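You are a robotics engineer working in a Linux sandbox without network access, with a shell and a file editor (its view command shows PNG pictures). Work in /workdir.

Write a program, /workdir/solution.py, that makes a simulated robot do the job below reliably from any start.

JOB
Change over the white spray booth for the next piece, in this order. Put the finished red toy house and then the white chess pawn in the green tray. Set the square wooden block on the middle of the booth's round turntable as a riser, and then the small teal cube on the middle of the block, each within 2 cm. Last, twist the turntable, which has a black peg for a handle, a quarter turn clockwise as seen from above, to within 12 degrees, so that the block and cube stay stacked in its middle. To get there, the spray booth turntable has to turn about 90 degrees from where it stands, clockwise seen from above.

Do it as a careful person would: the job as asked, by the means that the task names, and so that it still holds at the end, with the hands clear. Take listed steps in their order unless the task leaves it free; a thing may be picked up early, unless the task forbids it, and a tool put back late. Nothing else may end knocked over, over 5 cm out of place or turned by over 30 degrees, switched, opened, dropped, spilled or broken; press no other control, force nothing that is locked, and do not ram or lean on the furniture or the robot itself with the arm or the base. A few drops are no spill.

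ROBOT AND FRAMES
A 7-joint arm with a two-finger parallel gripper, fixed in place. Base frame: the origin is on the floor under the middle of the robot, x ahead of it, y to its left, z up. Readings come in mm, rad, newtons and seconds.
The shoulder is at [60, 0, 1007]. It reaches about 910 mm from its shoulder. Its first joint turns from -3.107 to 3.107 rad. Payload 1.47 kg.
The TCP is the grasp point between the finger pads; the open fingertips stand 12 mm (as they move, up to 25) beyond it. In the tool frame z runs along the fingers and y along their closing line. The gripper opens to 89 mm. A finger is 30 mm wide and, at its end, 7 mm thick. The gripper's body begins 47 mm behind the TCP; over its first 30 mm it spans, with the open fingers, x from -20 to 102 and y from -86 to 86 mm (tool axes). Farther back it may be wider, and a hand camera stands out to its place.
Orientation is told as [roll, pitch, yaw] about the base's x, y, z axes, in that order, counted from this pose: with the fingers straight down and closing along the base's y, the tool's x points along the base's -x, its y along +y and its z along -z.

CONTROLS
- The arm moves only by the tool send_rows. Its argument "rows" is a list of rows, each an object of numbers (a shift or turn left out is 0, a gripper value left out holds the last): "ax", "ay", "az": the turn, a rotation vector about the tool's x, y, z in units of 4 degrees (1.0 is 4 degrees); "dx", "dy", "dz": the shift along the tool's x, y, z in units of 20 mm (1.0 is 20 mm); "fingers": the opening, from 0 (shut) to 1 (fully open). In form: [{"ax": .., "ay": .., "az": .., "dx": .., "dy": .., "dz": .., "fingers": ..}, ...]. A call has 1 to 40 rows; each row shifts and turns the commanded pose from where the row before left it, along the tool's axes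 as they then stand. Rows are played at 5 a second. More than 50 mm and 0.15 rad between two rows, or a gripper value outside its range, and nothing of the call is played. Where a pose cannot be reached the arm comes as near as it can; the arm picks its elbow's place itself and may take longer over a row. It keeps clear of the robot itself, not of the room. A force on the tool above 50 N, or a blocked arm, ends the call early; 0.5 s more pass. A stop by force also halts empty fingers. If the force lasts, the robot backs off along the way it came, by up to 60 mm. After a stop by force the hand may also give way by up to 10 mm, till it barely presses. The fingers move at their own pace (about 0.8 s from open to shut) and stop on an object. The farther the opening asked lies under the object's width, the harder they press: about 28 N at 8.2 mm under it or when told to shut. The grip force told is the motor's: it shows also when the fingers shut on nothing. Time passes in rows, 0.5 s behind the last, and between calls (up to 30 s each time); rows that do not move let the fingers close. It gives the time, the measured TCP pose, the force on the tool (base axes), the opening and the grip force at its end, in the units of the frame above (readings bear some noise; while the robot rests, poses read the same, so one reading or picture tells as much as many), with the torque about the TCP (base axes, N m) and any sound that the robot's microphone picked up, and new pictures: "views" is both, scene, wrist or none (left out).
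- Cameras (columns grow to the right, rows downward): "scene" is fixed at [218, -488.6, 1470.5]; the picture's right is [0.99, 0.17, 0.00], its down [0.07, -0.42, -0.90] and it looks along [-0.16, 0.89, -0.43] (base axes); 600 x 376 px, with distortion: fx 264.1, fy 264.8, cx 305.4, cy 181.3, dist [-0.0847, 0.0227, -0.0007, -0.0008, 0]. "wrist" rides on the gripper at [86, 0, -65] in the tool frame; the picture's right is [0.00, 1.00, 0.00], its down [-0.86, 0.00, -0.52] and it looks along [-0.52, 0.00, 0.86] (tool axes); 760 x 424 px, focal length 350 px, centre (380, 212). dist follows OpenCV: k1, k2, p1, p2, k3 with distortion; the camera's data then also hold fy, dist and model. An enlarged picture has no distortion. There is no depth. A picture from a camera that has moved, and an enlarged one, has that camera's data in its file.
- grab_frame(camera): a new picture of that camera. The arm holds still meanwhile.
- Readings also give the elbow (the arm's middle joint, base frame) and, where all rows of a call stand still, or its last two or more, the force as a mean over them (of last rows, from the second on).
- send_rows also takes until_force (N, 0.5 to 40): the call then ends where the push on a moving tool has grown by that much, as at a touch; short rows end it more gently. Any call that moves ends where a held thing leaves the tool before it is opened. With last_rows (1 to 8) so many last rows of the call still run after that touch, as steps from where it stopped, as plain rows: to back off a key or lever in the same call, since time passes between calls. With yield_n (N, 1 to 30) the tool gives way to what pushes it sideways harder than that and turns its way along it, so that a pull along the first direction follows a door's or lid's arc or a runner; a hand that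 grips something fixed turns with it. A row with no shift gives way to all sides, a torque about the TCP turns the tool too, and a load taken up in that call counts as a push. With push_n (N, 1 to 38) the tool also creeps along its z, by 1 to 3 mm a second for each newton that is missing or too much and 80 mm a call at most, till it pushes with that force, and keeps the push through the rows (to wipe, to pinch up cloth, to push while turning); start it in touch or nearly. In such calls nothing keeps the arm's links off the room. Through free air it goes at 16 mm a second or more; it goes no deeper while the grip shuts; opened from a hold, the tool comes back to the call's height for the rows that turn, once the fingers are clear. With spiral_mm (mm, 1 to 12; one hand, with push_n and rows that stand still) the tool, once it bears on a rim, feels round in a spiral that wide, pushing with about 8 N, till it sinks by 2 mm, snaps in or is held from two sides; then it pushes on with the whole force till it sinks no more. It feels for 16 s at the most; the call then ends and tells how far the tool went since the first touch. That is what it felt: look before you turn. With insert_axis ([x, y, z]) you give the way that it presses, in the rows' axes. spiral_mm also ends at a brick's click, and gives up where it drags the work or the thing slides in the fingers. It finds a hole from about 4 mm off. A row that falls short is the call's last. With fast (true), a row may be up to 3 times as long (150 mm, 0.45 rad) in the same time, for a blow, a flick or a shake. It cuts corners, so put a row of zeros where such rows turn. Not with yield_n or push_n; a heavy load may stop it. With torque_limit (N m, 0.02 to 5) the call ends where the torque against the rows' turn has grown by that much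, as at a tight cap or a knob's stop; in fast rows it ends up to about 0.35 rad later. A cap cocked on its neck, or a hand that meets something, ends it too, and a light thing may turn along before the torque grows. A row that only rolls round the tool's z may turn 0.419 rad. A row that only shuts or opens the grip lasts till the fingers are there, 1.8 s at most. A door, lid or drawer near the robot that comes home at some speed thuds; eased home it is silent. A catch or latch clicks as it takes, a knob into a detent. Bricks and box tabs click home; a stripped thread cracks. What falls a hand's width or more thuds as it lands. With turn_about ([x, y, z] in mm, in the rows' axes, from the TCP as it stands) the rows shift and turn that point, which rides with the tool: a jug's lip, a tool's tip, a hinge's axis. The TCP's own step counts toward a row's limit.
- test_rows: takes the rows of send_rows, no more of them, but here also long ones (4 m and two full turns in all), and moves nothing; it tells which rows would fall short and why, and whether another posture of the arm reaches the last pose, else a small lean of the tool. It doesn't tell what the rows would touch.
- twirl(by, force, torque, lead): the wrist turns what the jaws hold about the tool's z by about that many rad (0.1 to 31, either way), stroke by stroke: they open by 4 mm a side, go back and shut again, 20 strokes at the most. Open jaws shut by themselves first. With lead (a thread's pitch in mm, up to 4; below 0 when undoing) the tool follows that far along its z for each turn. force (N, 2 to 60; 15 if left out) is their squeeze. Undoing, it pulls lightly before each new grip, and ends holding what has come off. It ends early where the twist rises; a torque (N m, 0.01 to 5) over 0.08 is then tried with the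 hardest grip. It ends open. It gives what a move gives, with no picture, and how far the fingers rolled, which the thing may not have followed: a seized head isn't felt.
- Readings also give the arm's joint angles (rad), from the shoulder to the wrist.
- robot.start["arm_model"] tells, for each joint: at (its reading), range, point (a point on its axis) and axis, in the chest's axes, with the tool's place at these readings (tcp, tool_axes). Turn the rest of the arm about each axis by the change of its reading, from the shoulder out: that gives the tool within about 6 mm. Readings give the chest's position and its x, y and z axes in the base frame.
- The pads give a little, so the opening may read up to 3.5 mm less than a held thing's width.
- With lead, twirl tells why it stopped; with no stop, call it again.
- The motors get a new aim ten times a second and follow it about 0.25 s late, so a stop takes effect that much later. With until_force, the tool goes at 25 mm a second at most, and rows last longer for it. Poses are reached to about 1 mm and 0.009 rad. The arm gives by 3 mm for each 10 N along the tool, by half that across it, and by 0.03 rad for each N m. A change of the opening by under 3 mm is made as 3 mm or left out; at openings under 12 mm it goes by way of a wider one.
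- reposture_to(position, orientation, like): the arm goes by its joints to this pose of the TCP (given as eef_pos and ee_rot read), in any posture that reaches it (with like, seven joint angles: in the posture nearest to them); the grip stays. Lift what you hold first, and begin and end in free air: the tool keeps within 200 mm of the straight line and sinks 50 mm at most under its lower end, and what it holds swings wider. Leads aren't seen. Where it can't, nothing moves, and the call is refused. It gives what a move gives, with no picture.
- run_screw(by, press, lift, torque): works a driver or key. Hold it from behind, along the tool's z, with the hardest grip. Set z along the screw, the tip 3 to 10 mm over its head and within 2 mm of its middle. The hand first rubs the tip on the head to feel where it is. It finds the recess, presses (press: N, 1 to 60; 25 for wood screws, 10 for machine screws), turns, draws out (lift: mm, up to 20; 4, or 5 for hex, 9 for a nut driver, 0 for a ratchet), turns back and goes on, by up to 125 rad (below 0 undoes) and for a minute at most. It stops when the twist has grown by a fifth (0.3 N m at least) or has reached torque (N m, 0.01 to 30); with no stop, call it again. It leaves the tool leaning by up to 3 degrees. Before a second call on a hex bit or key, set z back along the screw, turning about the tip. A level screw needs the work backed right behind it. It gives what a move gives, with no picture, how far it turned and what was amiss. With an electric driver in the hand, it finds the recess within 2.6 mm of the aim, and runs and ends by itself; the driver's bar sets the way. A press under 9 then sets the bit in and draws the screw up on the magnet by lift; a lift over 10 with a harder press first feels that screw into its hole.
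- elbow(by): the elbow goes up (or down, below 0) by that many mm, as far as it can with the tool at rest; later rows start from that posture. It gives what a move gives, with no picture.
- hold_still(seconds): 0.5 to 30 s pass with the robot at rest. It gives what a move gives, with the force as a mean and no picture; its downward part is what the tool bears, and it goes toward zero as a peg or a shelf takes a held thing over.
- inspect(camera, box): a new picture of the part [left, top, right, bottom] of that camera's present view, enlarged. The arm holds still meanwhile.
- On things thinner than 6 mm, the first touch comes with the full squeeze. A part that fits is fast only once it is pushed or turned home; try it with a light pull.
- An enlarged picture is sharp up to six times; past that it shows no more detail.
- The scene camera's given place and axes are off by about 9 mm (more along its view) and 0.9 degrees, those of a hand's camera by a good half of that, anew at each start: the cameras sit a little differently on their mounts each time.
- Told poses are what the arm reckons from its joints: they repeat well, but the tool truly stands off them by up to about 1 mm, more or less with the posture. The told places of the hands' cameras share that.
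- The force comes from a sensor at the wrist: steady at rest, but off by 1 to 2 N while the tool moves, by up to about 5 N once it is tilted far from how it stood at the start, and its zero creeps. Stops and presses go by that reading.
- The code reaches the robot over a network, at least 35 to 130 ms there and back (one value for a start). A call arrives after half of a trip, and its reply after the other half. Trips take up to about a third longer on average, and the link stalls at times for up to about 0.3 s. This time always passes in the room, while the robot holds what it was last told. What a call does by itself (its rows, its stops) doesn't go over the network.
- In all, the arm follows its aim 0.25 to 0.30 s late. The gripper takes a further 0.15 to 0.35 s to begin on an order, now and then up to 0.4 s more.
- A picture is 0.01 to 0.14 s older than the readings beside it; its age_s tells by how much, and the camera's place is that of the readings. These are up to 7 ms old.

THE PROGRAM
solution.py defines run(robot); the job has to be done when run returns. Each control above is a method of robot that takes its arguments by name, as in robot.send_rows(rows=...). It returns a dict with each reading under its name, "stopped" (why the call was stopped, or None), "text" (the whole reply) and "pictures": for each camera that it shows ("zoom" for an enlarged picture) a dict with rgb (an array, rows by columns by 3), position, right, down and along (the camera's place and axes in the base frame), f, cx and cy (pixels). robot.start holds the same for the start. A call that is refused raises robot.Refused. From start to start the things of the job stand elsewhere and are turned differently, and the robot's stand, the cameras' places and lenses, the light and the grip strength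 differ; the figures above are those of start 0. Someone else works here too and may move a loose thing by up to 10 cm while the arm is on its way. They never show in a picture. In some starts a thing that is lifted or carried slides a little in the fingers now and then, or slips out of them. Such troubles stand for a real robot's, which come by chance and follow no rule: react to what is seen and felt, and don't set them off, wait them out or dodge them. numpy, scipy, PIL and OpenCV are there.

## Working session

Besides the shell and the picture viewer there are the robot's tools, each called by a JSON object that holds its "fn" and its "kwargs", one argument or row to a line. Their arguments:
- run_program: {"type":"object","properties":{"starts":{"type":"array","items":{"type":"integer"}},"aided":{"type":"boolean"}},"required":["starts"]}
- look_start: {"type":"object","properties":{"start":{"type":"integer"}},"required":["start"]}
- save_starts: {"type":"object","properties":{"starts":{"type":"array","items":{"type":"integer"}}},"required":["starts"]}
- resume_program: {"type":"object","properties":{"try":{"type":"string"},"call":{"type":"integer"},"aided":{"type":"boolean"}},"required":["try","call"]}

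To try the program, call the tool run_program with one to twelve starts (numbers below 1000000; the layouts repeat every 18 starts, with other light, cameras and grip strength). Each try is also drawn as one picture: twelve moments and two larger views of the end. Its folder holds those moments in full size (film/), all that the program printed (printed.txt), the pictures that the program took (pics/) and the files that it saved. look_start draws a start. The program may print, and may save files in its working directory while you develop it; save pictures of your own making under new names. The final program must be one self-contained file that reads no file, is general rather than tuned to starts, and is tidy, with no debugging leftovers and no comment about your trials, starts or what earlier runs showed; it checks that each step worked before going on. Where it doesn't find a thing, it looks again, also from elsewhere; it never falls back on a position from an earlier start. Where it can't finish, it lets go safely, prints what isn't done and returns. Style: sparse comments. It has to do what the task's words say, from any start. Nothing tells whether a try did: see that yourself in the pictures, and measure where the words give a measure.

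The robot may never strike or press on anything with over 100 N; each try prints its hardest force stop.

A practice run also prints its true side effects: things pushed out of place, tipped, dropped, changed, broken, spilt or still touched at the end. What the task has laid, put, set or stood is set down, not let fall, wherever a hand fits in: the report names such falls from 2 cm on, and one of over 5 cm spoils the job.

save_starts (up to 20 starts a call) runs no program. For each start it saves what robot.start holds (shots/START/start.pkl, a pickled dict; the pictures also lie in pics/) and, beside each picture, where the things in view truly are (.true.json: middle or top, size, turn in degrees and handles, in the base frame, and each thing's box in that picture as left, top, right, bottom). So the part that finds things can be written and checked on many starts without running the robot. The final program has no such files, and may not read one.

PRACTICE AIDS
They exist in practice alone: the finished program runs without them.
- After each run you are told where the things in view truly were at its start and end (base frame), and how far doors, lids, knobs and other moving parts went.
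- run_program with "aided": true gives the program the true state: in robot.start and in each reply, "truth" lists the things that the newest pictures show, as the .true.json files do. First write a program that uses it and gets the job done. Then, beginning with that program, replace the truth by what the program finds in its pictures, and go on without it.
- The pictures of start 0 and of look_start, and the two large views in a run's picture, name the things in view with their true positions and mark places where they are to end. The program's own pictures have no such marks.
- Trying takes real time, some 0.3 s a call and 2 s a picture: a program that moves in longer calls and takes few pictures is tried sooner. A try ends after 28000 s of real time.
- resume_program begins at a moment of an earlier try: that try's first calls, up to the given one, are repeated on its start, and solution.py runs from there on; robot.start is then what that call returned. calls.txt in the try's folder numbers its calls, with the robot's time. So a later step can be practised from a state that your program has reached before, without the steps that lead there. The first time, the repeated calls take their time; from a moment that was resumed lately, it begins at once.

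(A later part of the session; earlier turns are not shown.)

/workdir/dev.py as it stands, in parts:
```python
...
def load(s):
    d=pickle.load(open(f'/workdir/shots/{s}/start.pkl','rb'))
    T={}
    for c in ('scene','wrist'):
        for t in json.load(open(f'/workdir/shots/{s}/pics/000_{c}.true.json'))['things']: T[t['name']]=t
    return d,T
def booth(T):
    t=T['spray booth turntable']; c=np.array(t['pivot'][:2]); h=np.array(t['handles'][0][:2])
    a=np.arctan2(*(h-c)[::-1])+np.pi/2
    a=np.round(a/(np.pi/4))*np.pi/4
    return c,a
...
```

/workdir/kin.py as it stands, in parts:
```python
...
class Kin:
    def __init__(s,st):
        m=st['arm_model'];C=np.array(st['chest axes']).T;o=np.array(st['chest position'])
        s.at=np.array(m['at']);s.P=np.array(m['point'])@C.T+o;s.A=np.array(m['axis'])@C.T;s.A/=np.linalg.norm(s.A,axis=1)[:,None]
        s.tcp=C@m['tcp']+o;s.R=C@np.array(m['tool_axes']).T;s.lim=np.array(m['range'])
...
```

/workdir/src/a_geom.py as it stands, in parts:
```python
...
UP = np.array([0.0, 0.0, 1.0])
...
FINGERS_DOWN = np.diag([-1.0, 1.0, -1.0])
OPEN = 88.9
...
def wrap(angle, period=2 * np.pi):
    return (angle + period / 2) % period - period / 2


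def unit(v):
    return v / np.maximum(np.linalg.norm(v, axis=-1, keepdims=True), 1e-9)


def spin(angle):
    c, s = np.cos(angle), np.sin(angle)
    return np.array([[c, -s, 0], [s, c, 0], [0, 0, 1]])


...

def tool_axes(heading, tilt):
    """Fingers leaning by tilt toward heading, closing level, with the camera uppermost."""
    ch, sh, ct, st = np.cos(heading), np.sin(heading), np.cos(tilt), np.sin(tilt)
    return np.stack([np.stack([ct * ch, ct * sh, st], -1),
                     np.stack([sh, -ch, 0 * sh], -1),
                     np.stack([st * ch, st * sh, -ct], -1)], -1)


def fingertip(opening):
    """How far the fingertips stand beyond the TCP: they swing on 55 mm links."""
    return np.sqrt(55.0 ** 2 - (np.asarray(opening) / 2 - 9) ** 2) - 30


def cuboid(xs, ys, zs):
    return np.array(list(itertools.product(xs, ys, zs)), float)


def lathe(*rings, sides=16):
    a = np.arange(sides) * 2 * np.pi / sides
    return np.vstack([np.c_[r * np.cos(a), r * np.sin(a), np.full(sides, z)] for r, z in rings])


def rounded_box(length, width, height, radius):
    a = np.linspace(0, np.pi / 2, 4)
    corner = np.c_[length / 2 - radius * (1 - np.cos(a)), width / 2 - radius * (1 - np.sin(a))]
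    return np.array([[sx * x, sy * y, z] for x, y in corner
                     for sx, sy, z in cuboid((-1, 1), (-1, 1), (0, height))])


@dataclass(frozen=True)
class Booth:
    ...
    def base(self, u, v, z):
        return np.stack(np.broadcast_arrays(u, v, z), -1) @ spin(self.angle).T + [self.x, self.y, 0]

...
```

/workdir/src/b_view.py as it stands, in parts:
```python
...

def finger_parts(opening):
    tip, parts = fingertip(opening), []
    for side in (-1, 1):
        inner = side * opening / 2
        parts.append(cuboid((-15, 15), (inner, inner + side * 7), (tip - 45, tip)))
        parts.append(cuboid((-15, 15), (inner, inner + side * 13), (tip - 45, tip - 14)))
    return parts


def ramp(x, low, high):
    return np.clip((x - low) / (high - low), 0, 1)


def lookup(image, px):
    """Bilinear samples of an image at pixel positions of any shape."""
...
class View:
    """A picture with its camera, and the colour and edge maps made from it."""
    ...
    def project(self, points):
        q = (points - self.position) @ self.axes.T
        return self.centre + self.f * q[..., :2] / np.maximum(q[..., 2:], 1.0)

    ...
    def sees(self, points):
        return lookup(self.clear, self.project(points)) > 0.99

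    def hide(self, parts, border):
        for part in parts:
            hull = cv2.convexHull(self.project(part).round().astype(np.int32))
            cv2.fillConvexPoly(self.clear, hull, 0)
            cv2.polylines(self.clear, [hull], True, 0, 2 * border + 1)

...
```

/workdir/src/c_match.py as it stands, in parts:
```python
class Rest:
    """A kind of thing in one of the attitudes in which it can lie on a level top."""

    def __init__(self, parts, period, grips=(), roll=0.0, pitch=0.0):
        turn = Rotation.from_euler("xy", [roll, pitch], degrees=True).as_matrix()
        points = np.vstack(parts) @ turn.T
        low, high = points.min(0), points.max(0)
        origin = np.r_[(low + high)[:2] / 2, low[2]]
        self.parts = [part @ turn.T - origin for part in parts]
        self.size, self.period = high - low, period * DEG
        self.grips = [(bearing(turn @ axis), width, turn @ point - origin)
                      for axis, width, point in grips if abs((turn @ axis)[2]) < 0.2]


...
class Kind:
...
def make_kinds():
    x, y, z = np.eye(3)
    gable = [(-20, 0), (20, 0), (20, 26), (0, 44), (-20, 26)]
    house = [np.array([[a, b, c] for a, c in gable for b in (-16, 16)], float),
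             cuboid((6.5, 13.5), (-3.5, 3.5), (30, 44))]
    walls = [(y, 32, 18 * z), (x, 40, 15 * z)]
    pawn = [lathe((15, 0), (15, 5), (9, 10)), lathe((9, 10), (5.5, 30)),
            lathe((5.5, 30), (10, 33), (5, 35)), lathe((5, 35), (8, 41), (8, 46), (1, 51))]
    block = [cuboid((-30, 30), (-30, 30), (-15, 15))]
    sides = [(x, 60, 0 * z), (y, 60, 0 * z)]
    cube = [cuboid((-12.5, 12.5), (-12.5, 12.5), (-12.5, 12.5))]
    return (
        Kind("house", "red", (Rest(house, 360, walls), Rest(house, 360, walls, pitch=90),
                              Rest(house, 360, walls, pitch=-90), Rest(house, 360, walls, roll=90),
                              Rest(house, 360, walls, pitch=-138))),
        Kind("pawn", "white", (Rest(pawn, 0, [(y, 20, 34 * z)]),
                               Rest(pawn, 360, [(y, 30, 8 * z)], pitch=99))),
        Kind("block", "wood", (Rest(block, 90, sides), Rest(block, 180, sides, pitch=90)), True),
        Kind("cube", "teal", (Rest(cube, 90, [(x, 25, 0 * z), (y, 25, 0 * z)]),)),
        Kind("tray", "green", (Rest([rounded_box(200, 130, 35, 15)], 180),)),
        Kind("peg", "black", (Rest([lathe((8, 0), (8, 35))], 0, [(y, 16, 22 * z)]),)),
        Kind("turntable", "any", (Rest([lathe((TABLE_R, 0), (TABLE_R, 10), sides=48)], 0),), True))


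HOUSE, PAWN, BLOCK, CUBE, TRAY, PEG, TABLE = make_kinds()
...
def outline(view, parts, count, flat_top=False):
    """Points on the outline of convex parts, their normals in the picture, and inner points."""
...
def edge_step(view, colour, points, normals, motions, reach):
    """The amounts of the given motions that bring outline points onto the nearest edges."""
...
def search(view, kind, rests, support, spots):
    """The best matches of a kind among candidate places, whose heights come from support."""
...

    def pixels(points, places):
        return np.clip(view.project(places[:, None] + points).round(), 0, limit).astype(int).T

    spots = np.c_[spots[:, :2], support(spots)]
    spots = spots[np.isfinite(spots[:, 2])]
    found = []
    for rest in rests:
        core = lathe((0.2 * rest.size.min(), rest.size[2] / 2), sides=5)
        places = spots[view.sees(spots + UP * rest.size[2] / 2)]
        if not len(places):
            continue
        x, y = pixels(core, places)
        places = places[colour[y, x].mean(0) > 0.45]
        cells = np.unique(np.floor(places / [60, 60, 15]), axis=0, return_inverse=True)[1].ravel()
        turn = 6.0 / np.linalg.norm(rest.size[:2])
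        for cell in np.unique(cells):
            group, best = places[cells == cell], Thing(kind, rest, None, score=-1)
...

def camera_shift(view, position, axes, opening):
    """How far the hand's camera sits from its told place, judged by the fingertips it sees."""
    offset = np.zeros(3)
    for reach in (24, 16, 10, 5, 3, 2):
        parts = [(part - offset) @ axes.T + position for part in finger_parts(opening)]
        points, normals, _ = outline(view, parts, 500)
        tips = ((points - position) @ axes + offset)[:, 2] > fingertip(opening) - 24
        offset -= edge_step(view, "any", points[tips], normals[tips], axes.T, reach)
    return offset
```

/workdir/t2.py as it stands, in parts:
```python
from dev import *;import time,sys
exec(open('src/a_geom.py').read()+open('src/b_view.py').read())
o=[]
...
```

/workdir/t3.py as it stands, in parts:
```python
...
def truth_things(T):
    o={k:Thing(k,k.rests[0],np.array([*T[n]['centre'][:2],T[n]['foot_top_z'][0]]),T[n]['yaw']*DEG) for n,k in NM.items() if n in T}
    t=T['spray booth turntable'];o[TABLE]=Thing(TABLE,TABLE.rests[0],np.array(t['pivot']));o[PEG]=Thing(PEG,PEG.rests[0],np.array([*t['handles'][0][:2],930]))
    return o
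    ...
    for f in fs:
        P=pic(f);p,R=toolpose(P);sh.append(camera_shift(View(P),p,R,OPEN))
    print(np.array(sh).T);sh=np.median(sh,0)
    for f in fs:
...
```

View /workdir/a.png

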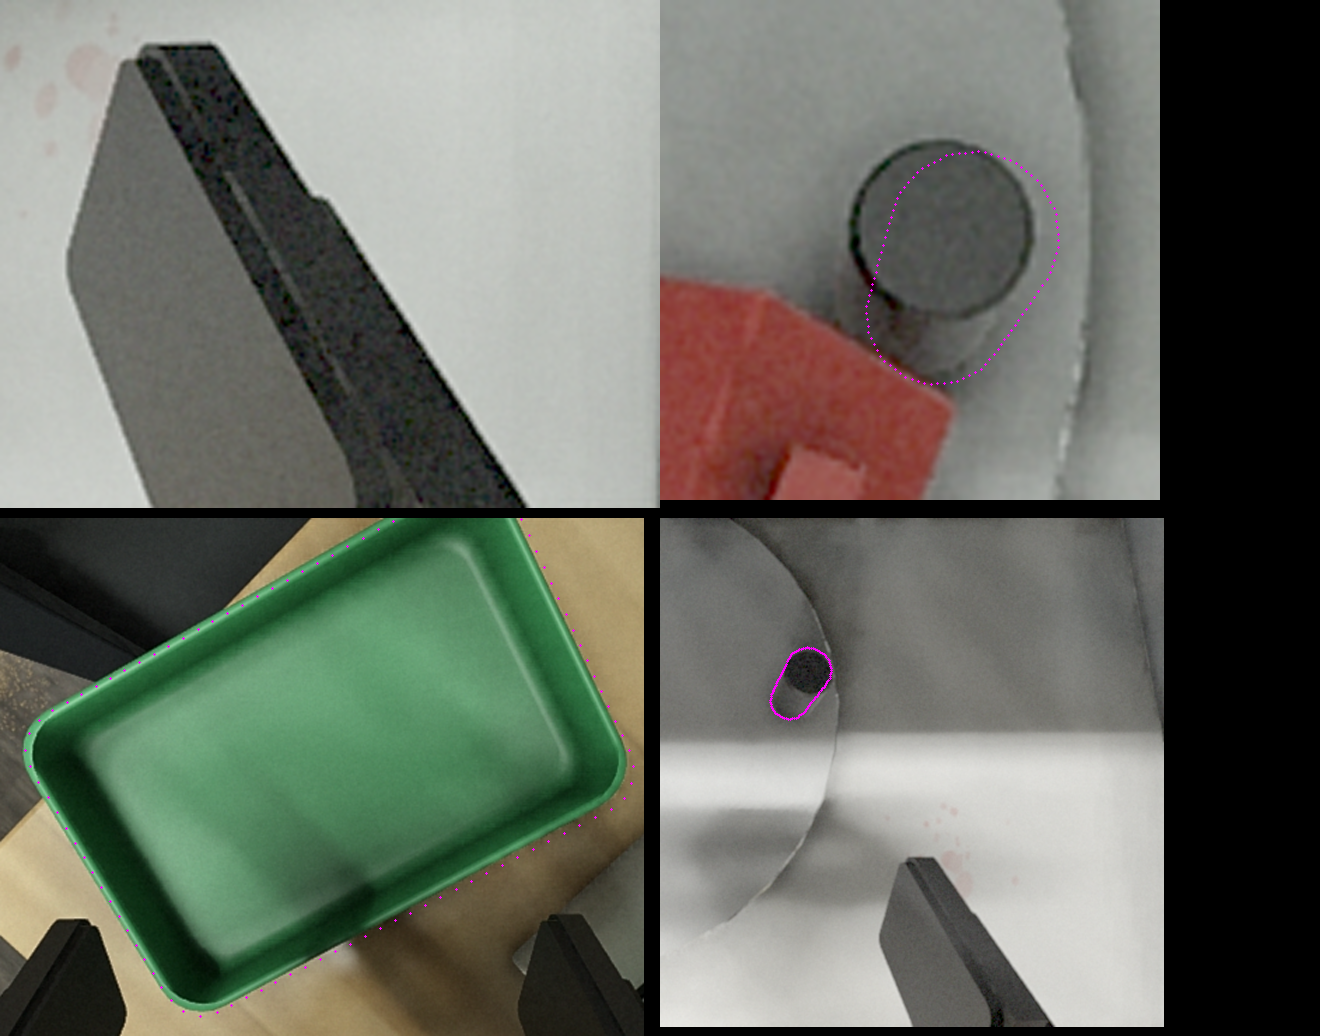

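```bash
cd /workdir; python3 - <<'E'
import re
s=open('src/b_view.py').read()
i=s.index('def finger_parts');j=s.index('def ramp')
s=s[:i]+'''def finger_parts(opening):
    tip, parts = fingertip(opening), []
    for side in (-1, 1):
        for width, inner, outer, end in ((14, 0, 2, 1), (15, 1.6, 7, 0), (15, 1.6, 8.3, 14)):
            ys = side * (opening / 2 + np.array([inner, outer]))
            parts.append(cuboid((-width, width), ys, (tip - 45, tip - end)))
    return parts


'''+s[j:]
open('src/b_view.py','w').write(s)
s=open('src/c_match.py').read()
s=s[:s.index('def camera_shift')]+'''def camera_shift(view, position, axes, opening):
    """How far the hand's camera sits from its told place, judged by the fingertips it sees."""
    def tips(offset):
        parts = [(part - offset) @ axes.T + position for part in finger_parts(opening)]
        points, normals, _ = outline(view, parts, 500)
        keep = ((points - position) @ axes + offset)[:, 2] > fingertip(opening) - 24
        return points[keep], normals[keep]

    def contrast(points, normals, gap):
        px, level = view.project(points), view.log[..., 1].copy()
        return ramp(lookup(level, px + gap * normals) - lookup(level, px - gap * normals), 0, 0.5)

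    points, normals = tips(0)
    offsets = cuboid(*[np.arange(-14, 14.1, 2)] * 3)
    offset = offsets[contrast(points - (offsets @ axes.T)[:, None], normals, 5).mean(1).argmax()]
    for reach in (8, 5, 3, 2):
        offset = offset - edge_step(view, "any", *tips(offset), axes.T, reach)
    return offset, float(contrast(*tips(offset), 2).mean())
'''
s=s.replace('''Rest([lathe((8, 0), (8, 35))], 0, [(y, 16, 22 * z)])''','''Rest([lathe((8, 0), (8, 35))], 0, [(y, 16, 22 * z)],
                                   shown=[lathe((8, 35))])''')
s=s.replace("roll=0.0, pitch=0.0):","roll=0.0, pitch=0.0, shown=None):").replace("for part in parts]\n        self.size","for part in shown or parts]\n        self.size")
s=s.replace("core = lathe((0.2 * rest.size.min(), rest.size[2] / 2), sides=5)\n        places = spots[view.sees(spots + UP * rest.size[2] / 2)]","height = np.vstack(rest.parts)[:, 2].mean()\n        core = lathe((0.2 * rest.size.min(), height), sides=5)\n        places = spots[view.sees(spots + UP * height)]")
s=s.replace("rounded_box(200, 130, 35, 15)","tray").replace("    return (\n        Kind(\"house\"","    tray = np.vstack([rounded_rectangle(200 - less, 130 - less, 15, height)\n                      for less, height in ((10, 0), (0, 8), (0, 34))])\n    return (\n        Kind(\"house\"")
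open('src/c_match.py','w').write(s)
s=open('src/a_geom.py').read()
i=s.index('def rounded_box');j=s.index('@dataclass')
s=s[:i]+'''def rounded_rectangle(length, width, radius, z):
    a = np.linspace(0, np.pi / 2, 4)
    corner = np.c_[length / 2 - radius * (1 - np.cos(a)), width / 2 - radius * (1 - np.sin(a))]
    return np.vstack([cuboid((-x, x), (-y, y), [z]) for x, y in corner])


'''+s[j:]
open('src/a_geom.py','w').write(s)
E
cat > t4.py <<'E'
from t3 import *
E=[];O=[]
for s in range(72):
    d,T=load(s);TT=truth_things(T);P=d['pictures']['wrist'];p=np.array(d['eef_pos']);R=Rotation.from_euler('xyz',d['ee_rot']).as_matrix()@FINGERS_DOWN
    off,q=camera_shift(View(P),p,R,d['gripper_width']);O.append([*off,q])
    for k in (BLOCK,CUBE,HOUSE,PAWN):
        t=TT[k];e=[]
        for sh in (0,R@off):
            v=View(P,sh);v.hide([x@R.T+p for x in finger_parts(OPEN)],20)
            if not v.sees(np.vstack(t.parts())).all():break
            g=np.mgrid[-30:31:2,-30:31:2].reshape(2,-1).T+t.position[:2]
            r=search(v,k,k.rests[:1],lambda q:np.full(len(q),t.position[2]),g)
            if r:e.append((r[0].position-t.position)[:2])
        if len(e)==2 and q>.75:E.append(np.r_[e[0],e[1]])
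O=np.array(O);E=np.array(E);g=O[:,3]>.75
print(np.sort(O[:,3]).round(2)[::4].tolist(),g.sum(),O[g].mean(0),O[g].std(0));print(len(E),np.median(E,0),np.median(abs(E),0),np.percentile(abs(E),90,axis=0))
E
python3 t4.py; sed -i 's/sh.append(camera_shift(View(P),p,R,OPEN))/sh.append(np.r_[camera_shift(View(P),p,R,OPEN)])/; s/sh=np.median(sh,0)/sh=np.median(sh,0)[:3]/' t3.py; python3 t3.py
```

```text
[0.42, 0.6, 0.66, 0.71, 0.72, 0.74, 0.75, 0.76, 0.79, 0.8, 0.82, 0.83, 0.84, 0.85, 0.87, 0.89, 0.92, 0.96] 48 [-1.   0.   1.5  0.8] [3.2 3.6 4.3 0.1]
122 [ 0.3 -0.4 -0.   0. ] [3.8 3.  1.7 1.6] [ 8.3 10.3  6.3  3.8]
[[-3.9 -3.8 -3.8 -3.9 -3.8 -3.8 -3.8 -3.8 -3.8 -3.8 -3.8]
 [ 2.9  2.9  2.9  3.   2.9  3.   2.9  2.9  2.9  2.9  3. ]
 [ 4.1  4.2  4.2  4.3  4.3  4.3  4.2  4.2  4.2  4.2  4.2]
 [ 0.8  0.9  0.9  0.9  0.9  0.9  0.9  0.8  0.9  0.8  0.8]]
003 | pawn 0.89 [-0.1  2.9] -0 0.2s | block 0.94 [-1.4  1.9] 0 0.3s | cube 0.93 [-0.4  1.8] -3 0.2s
005 | block 0.99 [0.  1.9] 0 0.3s | cube 0.86 [1.6 0.9] 2 0.2s | tray 0.63 [0.2 9.5] 1 0.6s
006 | pawn 0.83 [-1.6  2.9] -0 0.2s
007 | house 0.99 [0.7 2.5] 179 0.3s | pawn 0.63 [0.5 0.1] -0 0.2s | block 0.09 [ 31.1 -18.8] -32 0.3s | turntable 0.96 [1.4 1.7] 0 0.2s | peg 1.00 [-1.7  4.7] 0 0.2s
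008 | house 0.98 [-0.   1.2] -179 0.3s | turntable 0.54 [1.4 1.4] 0 0.2s | peg 1.00 [-0.3  1.5] 0 0.2s
009 | house 0.99 [0.2 1. ] -180 0.3s | turntable 0.64 [0.2 1.2] 0 0.2s | peg 0.99 [-1.   1.2] 0 0.2s
010 | house 0.99 [0.3 1.4] 0 0.3s | turntable 0.75 [0.4 0.5] 0 0.2s | peg 0.85 [-5.4  1.6] 0 0.2s
012 | pawn 0.96 [-0.4  2.5] -0 0.2s | block 1.00 [-1.7  1.9] 1 0.3s | cube 0.94 [-0.5  1.3] 1 0.2s
013 | pawn 0.84 [0.8 1.7] -0 0.2s | block 0.99 [-0.2  1. ] 0 0.3s | cube 0.94 [0.5 1.4] 2 0.2s
014 | pawn 0.96 [0.3 1.6] -0 0.2s | block 0.98 [-0.8  1.1] 0 0.3s | cube 0.99 [0.3 1. ] 1 0.2s
015 | tray 0.72 [-1.4  1.3] 1 0.9s
[[-3.3 -3.3 -3.3 -3.3 -3.4 -3.3]
 [-1.2 -1.1 -1.1 -1.1 -1.1 -1.1]
 [ 3.1  3.   3.1  3.1  3.1  3.1]
 [ 1.   1.   1.   1.   1.   1. ]]
006 | pawn 0.20 [-12.6  41.2] 0 0.2s
009 | pawn 0.16 [ 40.6 -17.4] 0 0.2s
015 | house 0.96 [-0.3 -0.2] 180 0.3s | turntable 0.44 [ 0.  -1.7] 0 0.2s | peg 0.84 [-2.  7.] 0 0.2s
019 | house 0.76 [-0.5  0.5] 0 0.3s | turntable 0.42 [-0.2  0.8] 0 0.2s | peg 0.91 [-9.   9.7] 0 0.2s
022 | house 0.81 [ 0.4 -4. ] -179 0.3s | turntable 0.32 [-1.2 -5.3] 0 0.2s | peg 1.00 [-2.2  0.8] 0 0.2s
024 | house 0.75 [-2.4 -0.6] 5 0.3s | turntable 0.54 [-0.7  1.8] 0 0.2s
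```

```bash
cd /workdir; cat > src/d_plan.py <<'E'


# ---------------------------------------------------------------- planning
# A pose is (x, y, z, heading, tilt) of the TCP. Bodies are balls: (x, y, z, radius, least gap,
# wanted gap). Obstacles are upright boxes: (x, y, yaw, half x, half y, rounding, bottom, top).

class ArmModel:
    def __init__(self, start):
        model = start["arm_model"]
        chest, origin = np.array(start["chest axes"]), np.array(start["chest position"])
        self.at, self.range = np.array(model["at"]), np.array(model["range"])
        self.points = np.array(model["point"]) @ chest + origin
        self.axes = unit(np.array(model["axis"]) @ chest)
        self.tcp = np.array(model["tcp"]) @ chest + origin
        self.tool = (np.array(model["tool_axes"]) @ chest).T
        self.cross = np.cross(np.eye(3), self.axes[:, None])
        self.shoulder = self.points[1]

    def forward(self, q):
        """TCP, tool axes, and each joint's point and axis, for many postures at once."""
        turn, shift = np.broadcast_to(np.eye(3), (len(q), 3, 3)), np.zeros((len(q), 3))
        points, axes = [], []
        for k, angle in enumerate((q - self.at).T[..., None, None]):
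            points.append(turn @ self.points[k] + shift)
            axes.append(turn @ self.axes[k])
            cross = self.cross[k]
            turn = turn @ (np.eye(3) + np.sin(angle) * cross + (1 - np.cos(angle)) * (cross @ cross))
            shift = points[-1] - turn @ self.points[k]
        return turn @ self.tcp + shift, turn @ self.tool, np.stack(points, 1), np.stack(axes, 1)

    def track(self, q, poses, steps, free=1.0):
        """Postures near q that reach the poses, and what is left of the error in mm."""
        wanted = tool_axes(poses[:, 3], poses[:, 4])
        for k in range(steps + 1):
            tcp, tool, points, axes = self.forward(q)
            error = np.hstack([poses[:, :3] - tcp, 150 * np.cross(tool, wanted, axis=1).sum(2)])
            if k == steps:
                return q, np.linalg.norm(error, axis=1)
            slopes = np.concatenate([np.cross(axes, tcp[:, None] - points), 300 * axes], 2)
            slopes = slopes * np.reshape(free, (-1, 1))
            system = slopes.transpose(0, 2, 1) @ slopes + 200 * np.eye(6)
            step = (slopes @ np.linalg.solve(system, error[..., None]))[..., 0]
            q = q + step * 0.5 / np.maximum(np.abs(step).max(1, keepdims=True), 0.5)

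    def radial(self, points):
        return np.arctan2(points[..., 1] - self.shoulder[1], points[..., 0] - self.shoulder[0])

    def solve(self, poses):
        """Postures with the elbow on top."""
        q = np.tile([0, -0.2, 0, 2.1, 0, 1.2, 0], (len(poses), 1))
        q[:, 0] = self.radial(poses)
        q[:, 5] -= poses[:, 4]
        q[:, 6] = q[:, 0] - poses[:, 3]
        return self.track(q, poses, 14, free=[1, 1, 0, 1, 1, 1, 1])

    def slack(self, q, error):
        """1 where the joints have room to move, below 0 at a limit or with the arm stretched."""
        room = np.minimum(q - self.range[:, 0], self.range[:, 1] - q).min(1)
        return np.minimum.reduce([(room - 0.05) / 0.2, (q[:, 3] - 0.6) / 0.4, (4 - error) / 2])

    def balls(self, q):
        _, tool, points, axes = self.forward(q)
        elbow, wrist, forearm = points[:, 3], points[:, 5], axes[:, 4]
        corner = wrist - tool[..., 2] * 3 + np.cross(axes[:, 5], tool[..., 2]) * -76
        flange = corner + tool[..., 2] * 70
        balls = [(corner, 53), (flange, 44), ((corner + wrist) / 2, 50), ((flange + wrist) / 2, 48),
                 (wrist + 25 * axes[:, 5], 46), (wrist - 25 * axes[:, 5], 46),
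                 (elbow + 35 * axes[:, 3], 62), (elbow - 35 * axes[:, 3], 62),
                 ((wrist - 270 * forearm + elbow) / 2, 62)]
        balls += [(wrist - back * forearm, 52) for back in (55, 110, 165, 220)]
        return np.stack([np.c_[p, np.tile([r, 8, 40], (len(q), 1))] for p, r in balls], 1)


def hand_balls(opening):
    tip, half = fingertip(opening), opening / 2
    body = [(0, 0, -140, 46), (-36, 0, -74, 25), (-36, 0, -98, 25), (90, 0, -70, 28), (60, 0, -95, 18)]
    fingers = []
    for side in (-1, 1):
        body += [(0, side * 28, -70, 29), (0, side * 22, -105, 36),
                 (0, side * (half + 14), tip - 48, 15), (0, side * (half * 0.6 + 46), -62, 15)]
        fingers += [(x, side * (half + 3.5), tip - back, 4) for x in (-12, -4, 4, 12) for back in (3, 10)]
        fingers += [(x, side * (half + 5), tip - back, 6.5) for x in (-10, 0, 10) for back in (20, 32)]
    return (np.c_[body, np.tile([2, 16], (len(body), 1))],
            np.c_[fingers, np.tile([0, 10], (len(fingers), 1))])


def thing_balls(thing):
    radius = 5.0
    x, y = thing.rest.size[:2] / 2 - radius + 1
    if thing.rest.period:
        ring = [p for p in cuboid(np.linspace(-x, x, 4), np.linspace(-y, y, 4), [radius])
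                if abs(p[0]) > x - 1 or abs(p[1]) > y - 1]
    else:
        ring = lathe((x, radius), sides=8)
    return np.c_[ring @ spin(thing.yaw).T + thing.position, np.tile([radius, 0, 14], (len(ring), 1))]


def thing_boxes(thing):
    (x, y, z), (a, b) = thing.position, thing.rest.size[:2] / 2
    if thing.kind is not TRAY:
        return [(x, y, thing.yaw, a, b, 0 if thing.rest.period else a, z, thing.top())]
    walls = [((s * (a - 3), 0), (3, b)) for s in (-1, 1)] + [((0, s * (b - 3)), (a, 3)) for s in (-1, 1)]
    return [(*(spin(thing.yaw)[:2, :2] @ at + [x, y]), thing.yaw, *half, 0, z, thing.top())
            for at, half in walls]


def furniture_boxes(booth):
    def box(us, vs, zs):
        middle = booth.base(np.mean(us), np.mean(vs), 0)
        return (*middle[:2], booth.angle, np.ptp(us) / 2, np.ptp(vs) / 2, 0, *zs)

    deep, tall = (BOOTH_U, 400), (BENCH_Z, 1370)
    floors = [box((BENCH_U - 5, 400), (-2000, 2000), (0, BENCH_Z)),
              box(deep, (-BOOTH_V, BOOTH_V), (BENCH_Z, BOOTH_Z))]
    walls = [box(deep, (BOOTH_V - 14, BOOTH_V + 2), tall), box(deep, (-BOOTH_V - 2, 14 - BOOTH_V), tall),
             box((BACK_U, 400), (-BOOTH_V, BOOTH_V), tall),
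             box((BOOTH_U - 12, 400), (-BOOTH_V - 4, BOOTH_V + 4), (HEADER_Z, 1370)),
             box((BOOTH_U - 35, BOOTH_U), (-240, -200), (1305, 1355)),
             # The bench right of the booth is taken up by the sprayer and the press.
             box((BOOTH_U - 40, 400), (-1200, 4 - BOOTH_V), (BENCH_Z, 1120))]
    return floors, walls


def ease(balls, boxes):
    """Per leading index: 1 with all wanted gaps kept, 0 at a least gap, below 0 when too close."""
    balls = balls.astype(np.float32)
    x, y, z, radius, least, wanted = np.moveaxis(balls, -1, 0)
    nearest = np.full(x.shape, np.inf, np.float32)
    for bx, by, yaw, a, b, rounding, low, high in np.array(boxes, np.float32):
        dx, dy, c, s = x - bx, y - by, np.cos(yaw), np.sin(yaw)
        du, dv = np.abs(c * dx + s * dy) - (a - rounding), np.abs(c * dy - s * dx) - (b - rounding)
        flat = (np.hypot(np.maximum(du, 0), np.maximum(dv, 0))
                + np.minimum(np.maximum(du, dv), 0) - rounding)
        dz = np.maximum(low - z, z - high)
        gap = np.hypot(np.maximum(flat, 0), np.maximum(dz, 0)) + np.minimum(np.maximum(flat, dz), 0)
        nearest = np.minimum(nearest, gap)
    return np.minimum(((nearest - radius - least) / (wanted - least)).min(-1), 1)


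def carried(balls, poses):
    """Balls given in the tool frame, at each of the poses."""
    axes = tool_axes(poses[:, 3], poses[:, 4])
    out = np.tile(balls, (len(poses), 1, 1))
    out[..., :3] = balls[:, :3] @ axes.transpose(0, 2, 1) + poses[:, None, :3]
    return out


def penalty(easiness):
    return (1 - np.minimum(easiness, 1)) ** 2 + 20 * np.maximum(-easiness, 0) + 5 * (easiness < 0)


def span(a, b):
    """Length of a move, with turns counted as the hand's rim sweeps them."""
    return np.linalg.norm((b - a) * [1, 1, 1, 220, 220], axis=-1)


def raised(poses, height):
    return poses + np.multiply.outer(height, [0, 0, 1, 0, 0])


def grip_pose(point, floor, width, heading, tilt):
    """The pose that takes a point between the pads with the fingertips clear of the floor."""
    axes, tip = tool_axes(heading, tilt), fingertip(width)
    height = max(point[2] + (tip - 11) * np.cos(tilt),
                 floor + 3.5 + tip * np.cos(tilt) + 15 * np.sin(tilt))
    behind = np.r_[axes[:2, 2], 0] * (tip - 11)
    return np.r_[(point - behind)[:2], height, heading, tilt]
E
cat > t5.py <<'E'
from dev import *;import glob,time
exec(''.join(open(f).read() for f in sorted(glob.glob('src/[abcd]_*.py'))))
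np.set_printoptions(suppress=True,precision=2,linewidth=170)
for run,s in (('004_start2',2),('006_start13',13)):
    d,T=load(s);A=ArmModel(d);log=pickle.load(open(f'runs/{run}/log.pkl','rb'))[1:]
    def pose(r):
        R=Rotation.from_euler('xyz',r['ee_rot']).as_matrix()@FINGERS_DOWN;return np.r_[r['eef_pos'],np.arctan2(R[0,1],-R[1,1]),np.arcsin(R[2,0])]
    for (n0,r0),(n1,r1) in zip(log,log[1:]):
        q=np.array([r0['joint angles']]);a,b=pose(r0),pose(r1)
        for x in np.linspace(a,b,20)[1:]: q,e=A.track(q,x[None],2)
        q2,e2=A.solve(b[None]);el=lambda q:A.forward(q)[2][0,3]
        print(n1,q[0]-r1['joint angles'],el(q)-r1['elbow'],'static',el(q2)-r1['elbow'],e2)
    B=A.balls(q);tcp,tool,_,_=A.forward(q);print(((B[0,:2,:3]-tcp)@tool[0]))
E
python3 t5.py
```

```text
left [ 0.03  0.   -0.02 -0.   -0.01  0.    0.01] [ 1.2  -0.48  0.49] static [13.74 -0.38  0.75] [0.]
right [-0.02  0.    0.01 -0.    0.01 -0.   -0.01] [-2.3   2.22  0.54] static [-23.32  28.61   1.89] [0.]
in [ 0.03 -0.   -0.03 -0.   -0.02 -0.    0.02] [ 1.86 -1.41 -0.5 ] static [-0.92  0.16 -0.49] [0.]
house [ 0.01  0.   -0.01 -0.   -0.    0.    0.  ] [ 0.21  0.28 -0.41] static [ 0.65 -0.08 -0.41] [0.]
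house2 [ 0.    0.   -0.02 -0.   -0.09  0.    0.08] [ 0.12 -0.44 -0.28] static [-0.53  0.06 -0.27] [0.18]
house3 [ 0.01 -0.   -0.01  0.   -0.   -0.    0.  ] [-0.43 -0.53 -0.31] static [-1.07 -0.   -0.3 ] [0.]
out [ 0.18  0.01 -0.18  0.   -0.12 -0.    0.09] [17.57 -9.96  0.18] static [ 18.2  -10.29   0.18] [0.]
chess pawn [ 0.    0.    0.    0.   -0.01 -0.    0.01] [-0.16 -0.22  0.39] static [ 28.69 -11.55   1.82] [0.]
wooden block [ 0.01  0.   -0.01  0.   -0.01 -0.    0.01] [ 0.74 -0.25 -0.19] static [32.66 -2.55  1.47] [0.]
test cube [ 0.   -0.   -0.    0.   -0.01 -0.    0.  ] [ 0.03  0.09 -0.28] static [33.48 -7.49  1.55] [0.]
green tray [ 0.01 -0.   -0.01 -0.    0.02 -0.   -0.01] [-0.71  0.13  0.05] static [-40.26  -2.39   4.64] [0.]
[[  -0.07   -0.04 -249.82]
 [  -0.07   -0.04 -179.82]]
via [ 0.01  0.   -0.    0.   -0.01  0.    0.  ] [ 0.   -1.37  0.52] static [  6.19 -26.87   1.48] [0.]
chess pawn [ 0.01 -0.   -0.01  0.   -0.    0.    0.  ] [ 0.28 -1.36 -0.  ] static [ 6.92 39.46  2.45] [0.]
chess pawn [-0.08 -0.04  0.32  0.09  0.79 -0.06 -0.52] [-1.11 32.78 -4.39] static [-1.5  37.52 -5.67] [0.]
chess pawn [-0.01  0.01  0.01  0.    0.01 -0.   -0.01] [0.29 1.83 0.4 ] static [ 10.11 114.25  19.45] [0.]
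chess pawn [ 0.01  0.   -0.01 -0.   -0.01  0.    0.01] [ 0.97 -1.38  0.24] static [ 4.45 -4.94  0.32] [0.]
toy house [ 0.02  0.   -0.02  0.   -0.01  0.    0.  ] [ 0.51 -1.02 -0.13] static [-0.8   1.64 -0.1 ] [0.]
toy house [ 0.01  0.   -0.01 -0.    0.01  0.01 -0.01] [ 0.68 -0.56  0.35] static [ 1.61 -2.44  0.36] [0.]
toy house [ 0.02 -0.   -0.02  0.   -0.01 -0.    0.01] [-0.13 -2.08  0.12] static [-4.6  16.76  0.76] [0.]
f [-0.05  0.    0.05  0.    0.03 -0.01 -0.02] [-2.32  4.    0.56] static [-10.46  22.61   1.09] [0.]
grip [ 0. -0. -0.  0.  0. -0. -0.] [-0.05 -0.43  0.27] static [-10.22  22.68   1.12] [0.]
grip [ 0. -0. -0.  0.  0. -0.  0.] [-0.02 -0.39  0.27] static [-10.18  22.69   1.13] [0.]
grip [ 0. -0. -0.  0.  0. -0.  0.] [-0.02 -0.39  0.27] static [-10.18  22.69   1.13] [0.]
[[  -0.12   -0.01 -249.79]
 [  -0.12   -0.01 -179.79]]
```

```bash
cd /workdir && ls && wc -l src/* && cat src/a_geom.py src/b_view.py
```

```text
a.png
b.png
dev.py
ex1.py
ex2.py
kin.py
m_scene0.png
m_scene1.png
m_scene2.png
m_wrist0.png
m_wrist1.png
m_wrist2.png
pics
runs
shots
solution.py
src
start0
t1.py
t2.py
t3.py
t4.py
t5.py
tab.py
   81 src/a_geom.py
  169 src/b_view.py
  216 src/c_match.py
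  167 src/d_plan.py
  633 total
"""Spray booth changeover: clear the turntable, stack block and cube on it, turn it."""
import itertools
from dataclasses import dataclass

import cv2
import numpy as np
from scipy.spatial.transform import Rotation

UP = np.array([0.0, 0.0, 1.0])
DEG = np.pi / 180
FINGERS_DOWN = np.diag([-1.0, 1.0, -1.0])
OPEN = 88.9

# Sizes of the furniture in mm. The booth frame has its origin under the turntable's
# middle, u into the booth and v to the left.
BENCH_Z, BOOTH_Z, TABLE_Z, TRAY_FLOOR = 900.0, 906.0, 930.0, 3.0
BENCH_U, BENCH_V = -315.0, 480.0
BOOTH_U, BOOTH_V, BACK_U, HEADER_Z = -150.0, 280.0, 180.0, 1290.0
TABLE_R, PEG_ORBIT = 110.0, 90.0


class Failed(Exception):
    pass


def wrap(angle, period=2 * np.pi):
    return (angle + period / 2) % period - period / 2


def unit(v):
    return v / np.maximum(np.linalg.norm(v, axis=-1, keepdims=True), 1e-9)


def spin(angle):
    c, s = np.cos(angle), np.sin(angle)
    return np.array([[c, -s, 0], [s, c, 0], [0, 0, 1]])


def bearing(v):
    return float(np.arctan2(v[1], v[0]))


def tool_axes(heading, tilt):
    """Fingers leaning by tilt toward heading, closing level, with the camera uppermost."""
    ch, sh, ct, st = np.cos(heading), np.sin(heading), np.cos(tilt), np.sin(tilt)
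    return np.stack([np.stack([ct * ch, ct * sh, st], -1),
                     np.stack([sh, -ch, 0 * sh], -1),
                     np.stack([st * ch, st * sh, -ct], -1)], -1)


def fingertip(opening):
    """How far the fingertips stand beyond the TCP: they swing on 55 mm links."""
    return np.sqrt(55.0 ** 2 - (np.asarray(opening) / 2 - 9) ** 2) - 30


def cuboid(xs, ys, zs):
    return np.array(list(itertools.product(xs, ys, zs)), float)


def lathe(*rings, sides=16):
    a = np.arange(sides) * 2 * np.pi / sides
    return np.vstack([np.c_[r * np.cos(a), r * np.sin(a), np.full(sides, z)] for r, z in rings])


def rounded_rectangle(length, width, radius, z):
    a = np.linspace(0, np.pi / 2, 4)
    corner = np.c_[length / 2 - radius * (1 - np.cos(a)), width / 2 - radius * (1 - np.sin(a))]
    return np.vstack([cuboid((-x, x), (-y, y), [z]) for x, y in corner])


@dataclass(frozen=True)
class Booth:
    x: float
    y: float
    angle: float

    def base(self, u, v, z):
        return np.stack(np.broadcast_arrays(u, v, z), -1) @ spin(self.angle).T + [self.x, self.y, 0]

    def local(self, p):
        return (np.asarray(p) - [self.x, self.y, 0]) @ spin(self.angle)


# ---------------------------------------------------------------- seeing

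def finger_parts(opening):
    tip, parts = fingertip(opening), []
    for side in (-1, 1):
        for width, inner, outer, end in ((14, 0, 2, 1), (15, 1.6, 7, 0), (15, 1.6, 8.3, 14)):
            ys = side * (opening / 2 + np.array([inner, outer]))
            parts.append(cuboid((-width, width), ys, (tip - 45, tip - end)))
    return parts


def ramp(x, low, high):
    return np.clip((x - low) / (high - low), 0, 1)


def lookup(image, px):
    """Bilinear samples of an image at pixel positions of any shape."""
    flat = px.reshape(-1, 2).astype(np.float32)
    count = len(flat)
    flat = np.vstack([flat, np.zeros((-count % 512, 2), np.float32)]).reshape(-1, 512, 2)
    out = cv2.remap(image, flat, None, cv2.INTER_LINEAR)
    return out.reshape(-1, *image.shape[2:])[:count].reshape(px.shape[:-1] + image.shape[2:])


class View:
    """A picture with its camera, and the colour and edge maps made from it."""

    def __init__(self, picture, shift=0.0, white=(0.0, -0.04)):
        rgb = np.ascontiguousarray(picture["rgb"])
        self.f, self.centre = picture["f"], np.array([picture["cx"], picture["cy"]]) - 0.5
        if picture.get("dist") is not None:
            k = np.array([[self.f, 0, self.centre[0]], [0, self.f, self.centre[1]], [0, 0, 1]])
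            given = k.copy()
            given[1, 1] = picture.get("fy", self.f)
            rgb = cv2.undistort(rgb, given, np.array(picture["dist"], float), None, k)
        self.axes = np.array([picture["right"], picture["down"], picture["along"]], float)
        self.position = np.array(picture["position"], float) + shift
        self.rgb = cv2.GaussianBlur(rgb.astype(np.float32), (0, 0), 0.8)
        self.log = np.log(self.rgb + 6)
        self.light = self.rgb.mean(2)
        self.red = self.log[..., 0] - self.log[..., 1] - np.float32(white[0])
        self.blue = self.log[..., 2] - self.log[..., 1] - np.float32(white[1])
        self.clear = np.zeros(rgb.shape[:2], np.float32)
        self.clear[4:-4, 4:-4] = 1
        self.cache = {}

    def project(self, points):
        q = (points - self.position) @ self.axes.T
        return self.centre + self.f * q[..., :2] / np.maximum(q[..., 2:], 1.0)

    def on_plane(self, px, z):
        ray = (np.asarray(px) - self.centre) / self.f @ self.axes[:2] + self.axes[2]
        return self.position + ray * (z - self.position[2]) / np.minimum(ray[..., 2:], -0.05)

    def scale(self, point):
        return self.f / max((point - self.position) @ self.axes[2], 1.0)

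    def sees(self, points):
        return lookup(self.clear, self.project(points)) > 0.99

    def hide(self, parts, border):
        for part in parts:
            hull = cv2.convexHull(self.project(part).round().astype(np.int32))
            cv2.fillConvexPoly(self.clear, hull, 0)
            cv2.polylines(self.clear, [hull], True, 0, 2 * border + 1)

    def colour(self, name):
        """How well each pixel agrees with a named colour, from 0 to 1."""
        if name not in self.cache:
            red, blue, light = self.red, self.blue, self.light
            if name == "red":
                m = ramp(red, 0.4, 0.7) * ramp(blue, -0.55, -0.4)
            elif name == "teal":
                m = ramp(-red, 0.15, 0.45) * ramp(blue, -0.2, -0.08) * ramp(-blue, -0.33, -0.23)
            elif name == "green":
                m = ramp(-red, 0.08, 0.25) * ramp(-blue, 0.06, 0.18)
            elif name == "wood":
                m = ramp(red - blue, 0.08, 0.2) * ramp(red, -0.1, -0.02) * ramp(-red, -0.6, -0.45)
            elif name == "white":
                m = (ramp(blue - red, -0.32, -0.18) * ramp(-np.abs(red), -0.3, -0.15)
                     * ramp(light, 25, 55))
            elif name == "black":
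                around = cv2.dilate(cv2.GaussianBlur(light, (0, 0), 3), np.ones((45, 45)))
                m = ramp((around + 6) / (light + 6), 1.3, 1.8) * ramp(-light, -90, -60)
                m = m * ramp(-red, -0.7, -0.4)
            else:
                m = np.ones_like(light)
            self.cache[name] = m.astype(np.float32)
        return self.cache[name]

    def gradient(self, name):
        """Image gradient (d/dx and d/dy of three channels) that outlines a named colour."""
        vivid = name in ("red", "teal", "green")
        key = "edge " + (name if vivid else "light")
        if key not in self.cache:
            r, g, b = np.moveaxis(self.rgb, 2, 0)
            if vivid:
                lead = {"red": r - g, "teal": b - r, "green": g - (r + b) / 2}[name]
                lead = np.maximum(lead, 0)
                image = 0.5 * lead / (cv2.dilate(lead, np.ones((7, 7))) + 12)
                image = np.dstack([image, 0 * image, 0 * image])
            else:
                image = np.dstack([np.log(self.light + 15), self.red * 0.7, self.blue * 0.7])
            image = image.astype(np.float32)
            self.cache[key] = [cv2.Sobel(image, -1, *d, scale=1 / 8) for d in ((1, 0), (0, 1))]
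        return self.cache[key]

    def edge(self, name, px, normals):
        """Strength of edges across the normals, less that of edges along them."""
        gx, gy = (lookup(g, px) for g in self.gradient(name))
        nx, ny = normals[..., :1], normals[..., 1:]
        across = np.linalg.norm(gx * nx + gy * ny, axis=-1)
        along = np.linalg.norm(gx * ny - gy * nx, axis=-1)
        return np.maximum(across - 0.7 * along, 0)


def bench_map(views, cell, half):
    """Plan of the bench: wood, white or other in three channels, zero where unseen."""
    grid = (np.mgrid[-half:half + 1, -half:half + 1][::-1] * cell).transpose(1, 2, 0)
    points = np.dstack([grid, np.full(grid.shape[:2], (BENCH_Z + BOOTH_Z) / 2)])
    labels = np.zeros(grid.shape[:2] + (3,), np.float32)
    for view in views:
        warm = (view.red - view.blue > 0.2) & (view.red < 0.4) & (view.red > -0.05)
        if not (warm & (view.clear > 0)).any():
            continue
        level = np.percentile(view.light[warm & (view.clear > 0)], 80)
        wood = warm & (view.light > 0.5 * level)
        white = (np.abs(view.red - view.blue) < 0.2) & (view.light > 0.75 * level)
        image = np.dstack([wood, white, ~wood & ~white]) * view.clear[..., None]
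        labels += lookup(image.astype(np.float32), view.project(points))
    return labels / np.maximum(labels.sum(2, keepdims=True), 1)


def find_booth(views):
    """The booth's pose, from the straight edge where its white floor meets the wooden bench."""
    cell, half = 3.0, 380
    labels = bench_map(views, cell, half)
    wood, white = (cv2.dilate((labels[..., k] > 0.5).astype(np.uint8), np.ones((5, 5)))
                   for k in (0, 1))
    lines = cv2.HoughLines(wood & white, 2, DEG, 70)
    if lines is None:
        return None
    points = (np.argwhere(wood & white)[:, ::-1] - half) * cell
    u, v = np.mgrid[-435:-80:10, -800:801:10]
    model = np.zeros(u.shape + (3,))
    model[u < BENCH_U - 25] = -0.5, -0.5, 0
    model[(u > BENCH_U) & (u < BOOTH_U)] = 0.5, -1, -0.5
    best = (0.0, None)
    for rho, theta in lines[:40, 0]:
        normal = np.array([np.cos(theta), np.sin(theta)])
        offset = (rho - half * normal.sum()) * cell
        for tolerance in (10, 8, 7):
            near = points[np.abs(points @ normal - offset) < tolerance]
            normal = np.linalg.eigh(np.cov(near.T))[1][:, 0]
            normal *= np.sign(normal @ near.mean(0))
            offset = normal @ near.mean(0)
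        side = np.array([-normal[1], normal[0]])
        guess = Booth(*((offset - BOOTH_U) * normal + np.median(near @ side) * side), bearing(normal))
        seen = lookup(labels, guess.base(u, v, 0)[..., :2] / cell + half)
        before, behind = (seen[np.abs(u[:, 0] - BOOTH_U - d) < 6].mean(0) for d in (-15, 12))
        evidence = before[:, 0] * behind[:, 1] - behind[:, 0]
        windows = np.convolve(evidence, np.ones(int(BOOTH_V / 5) + 1), "same")
        score = windows.max() * np.sum(model * seen) if windows.max() > 12 else 0
        if score > best[0]:
            middle = v[0, windows > windows.max() - 1].mean()
            best = score, Booth(*guess.base(0, middle, 0)[:2], guess.angle)
    return best[1]
```

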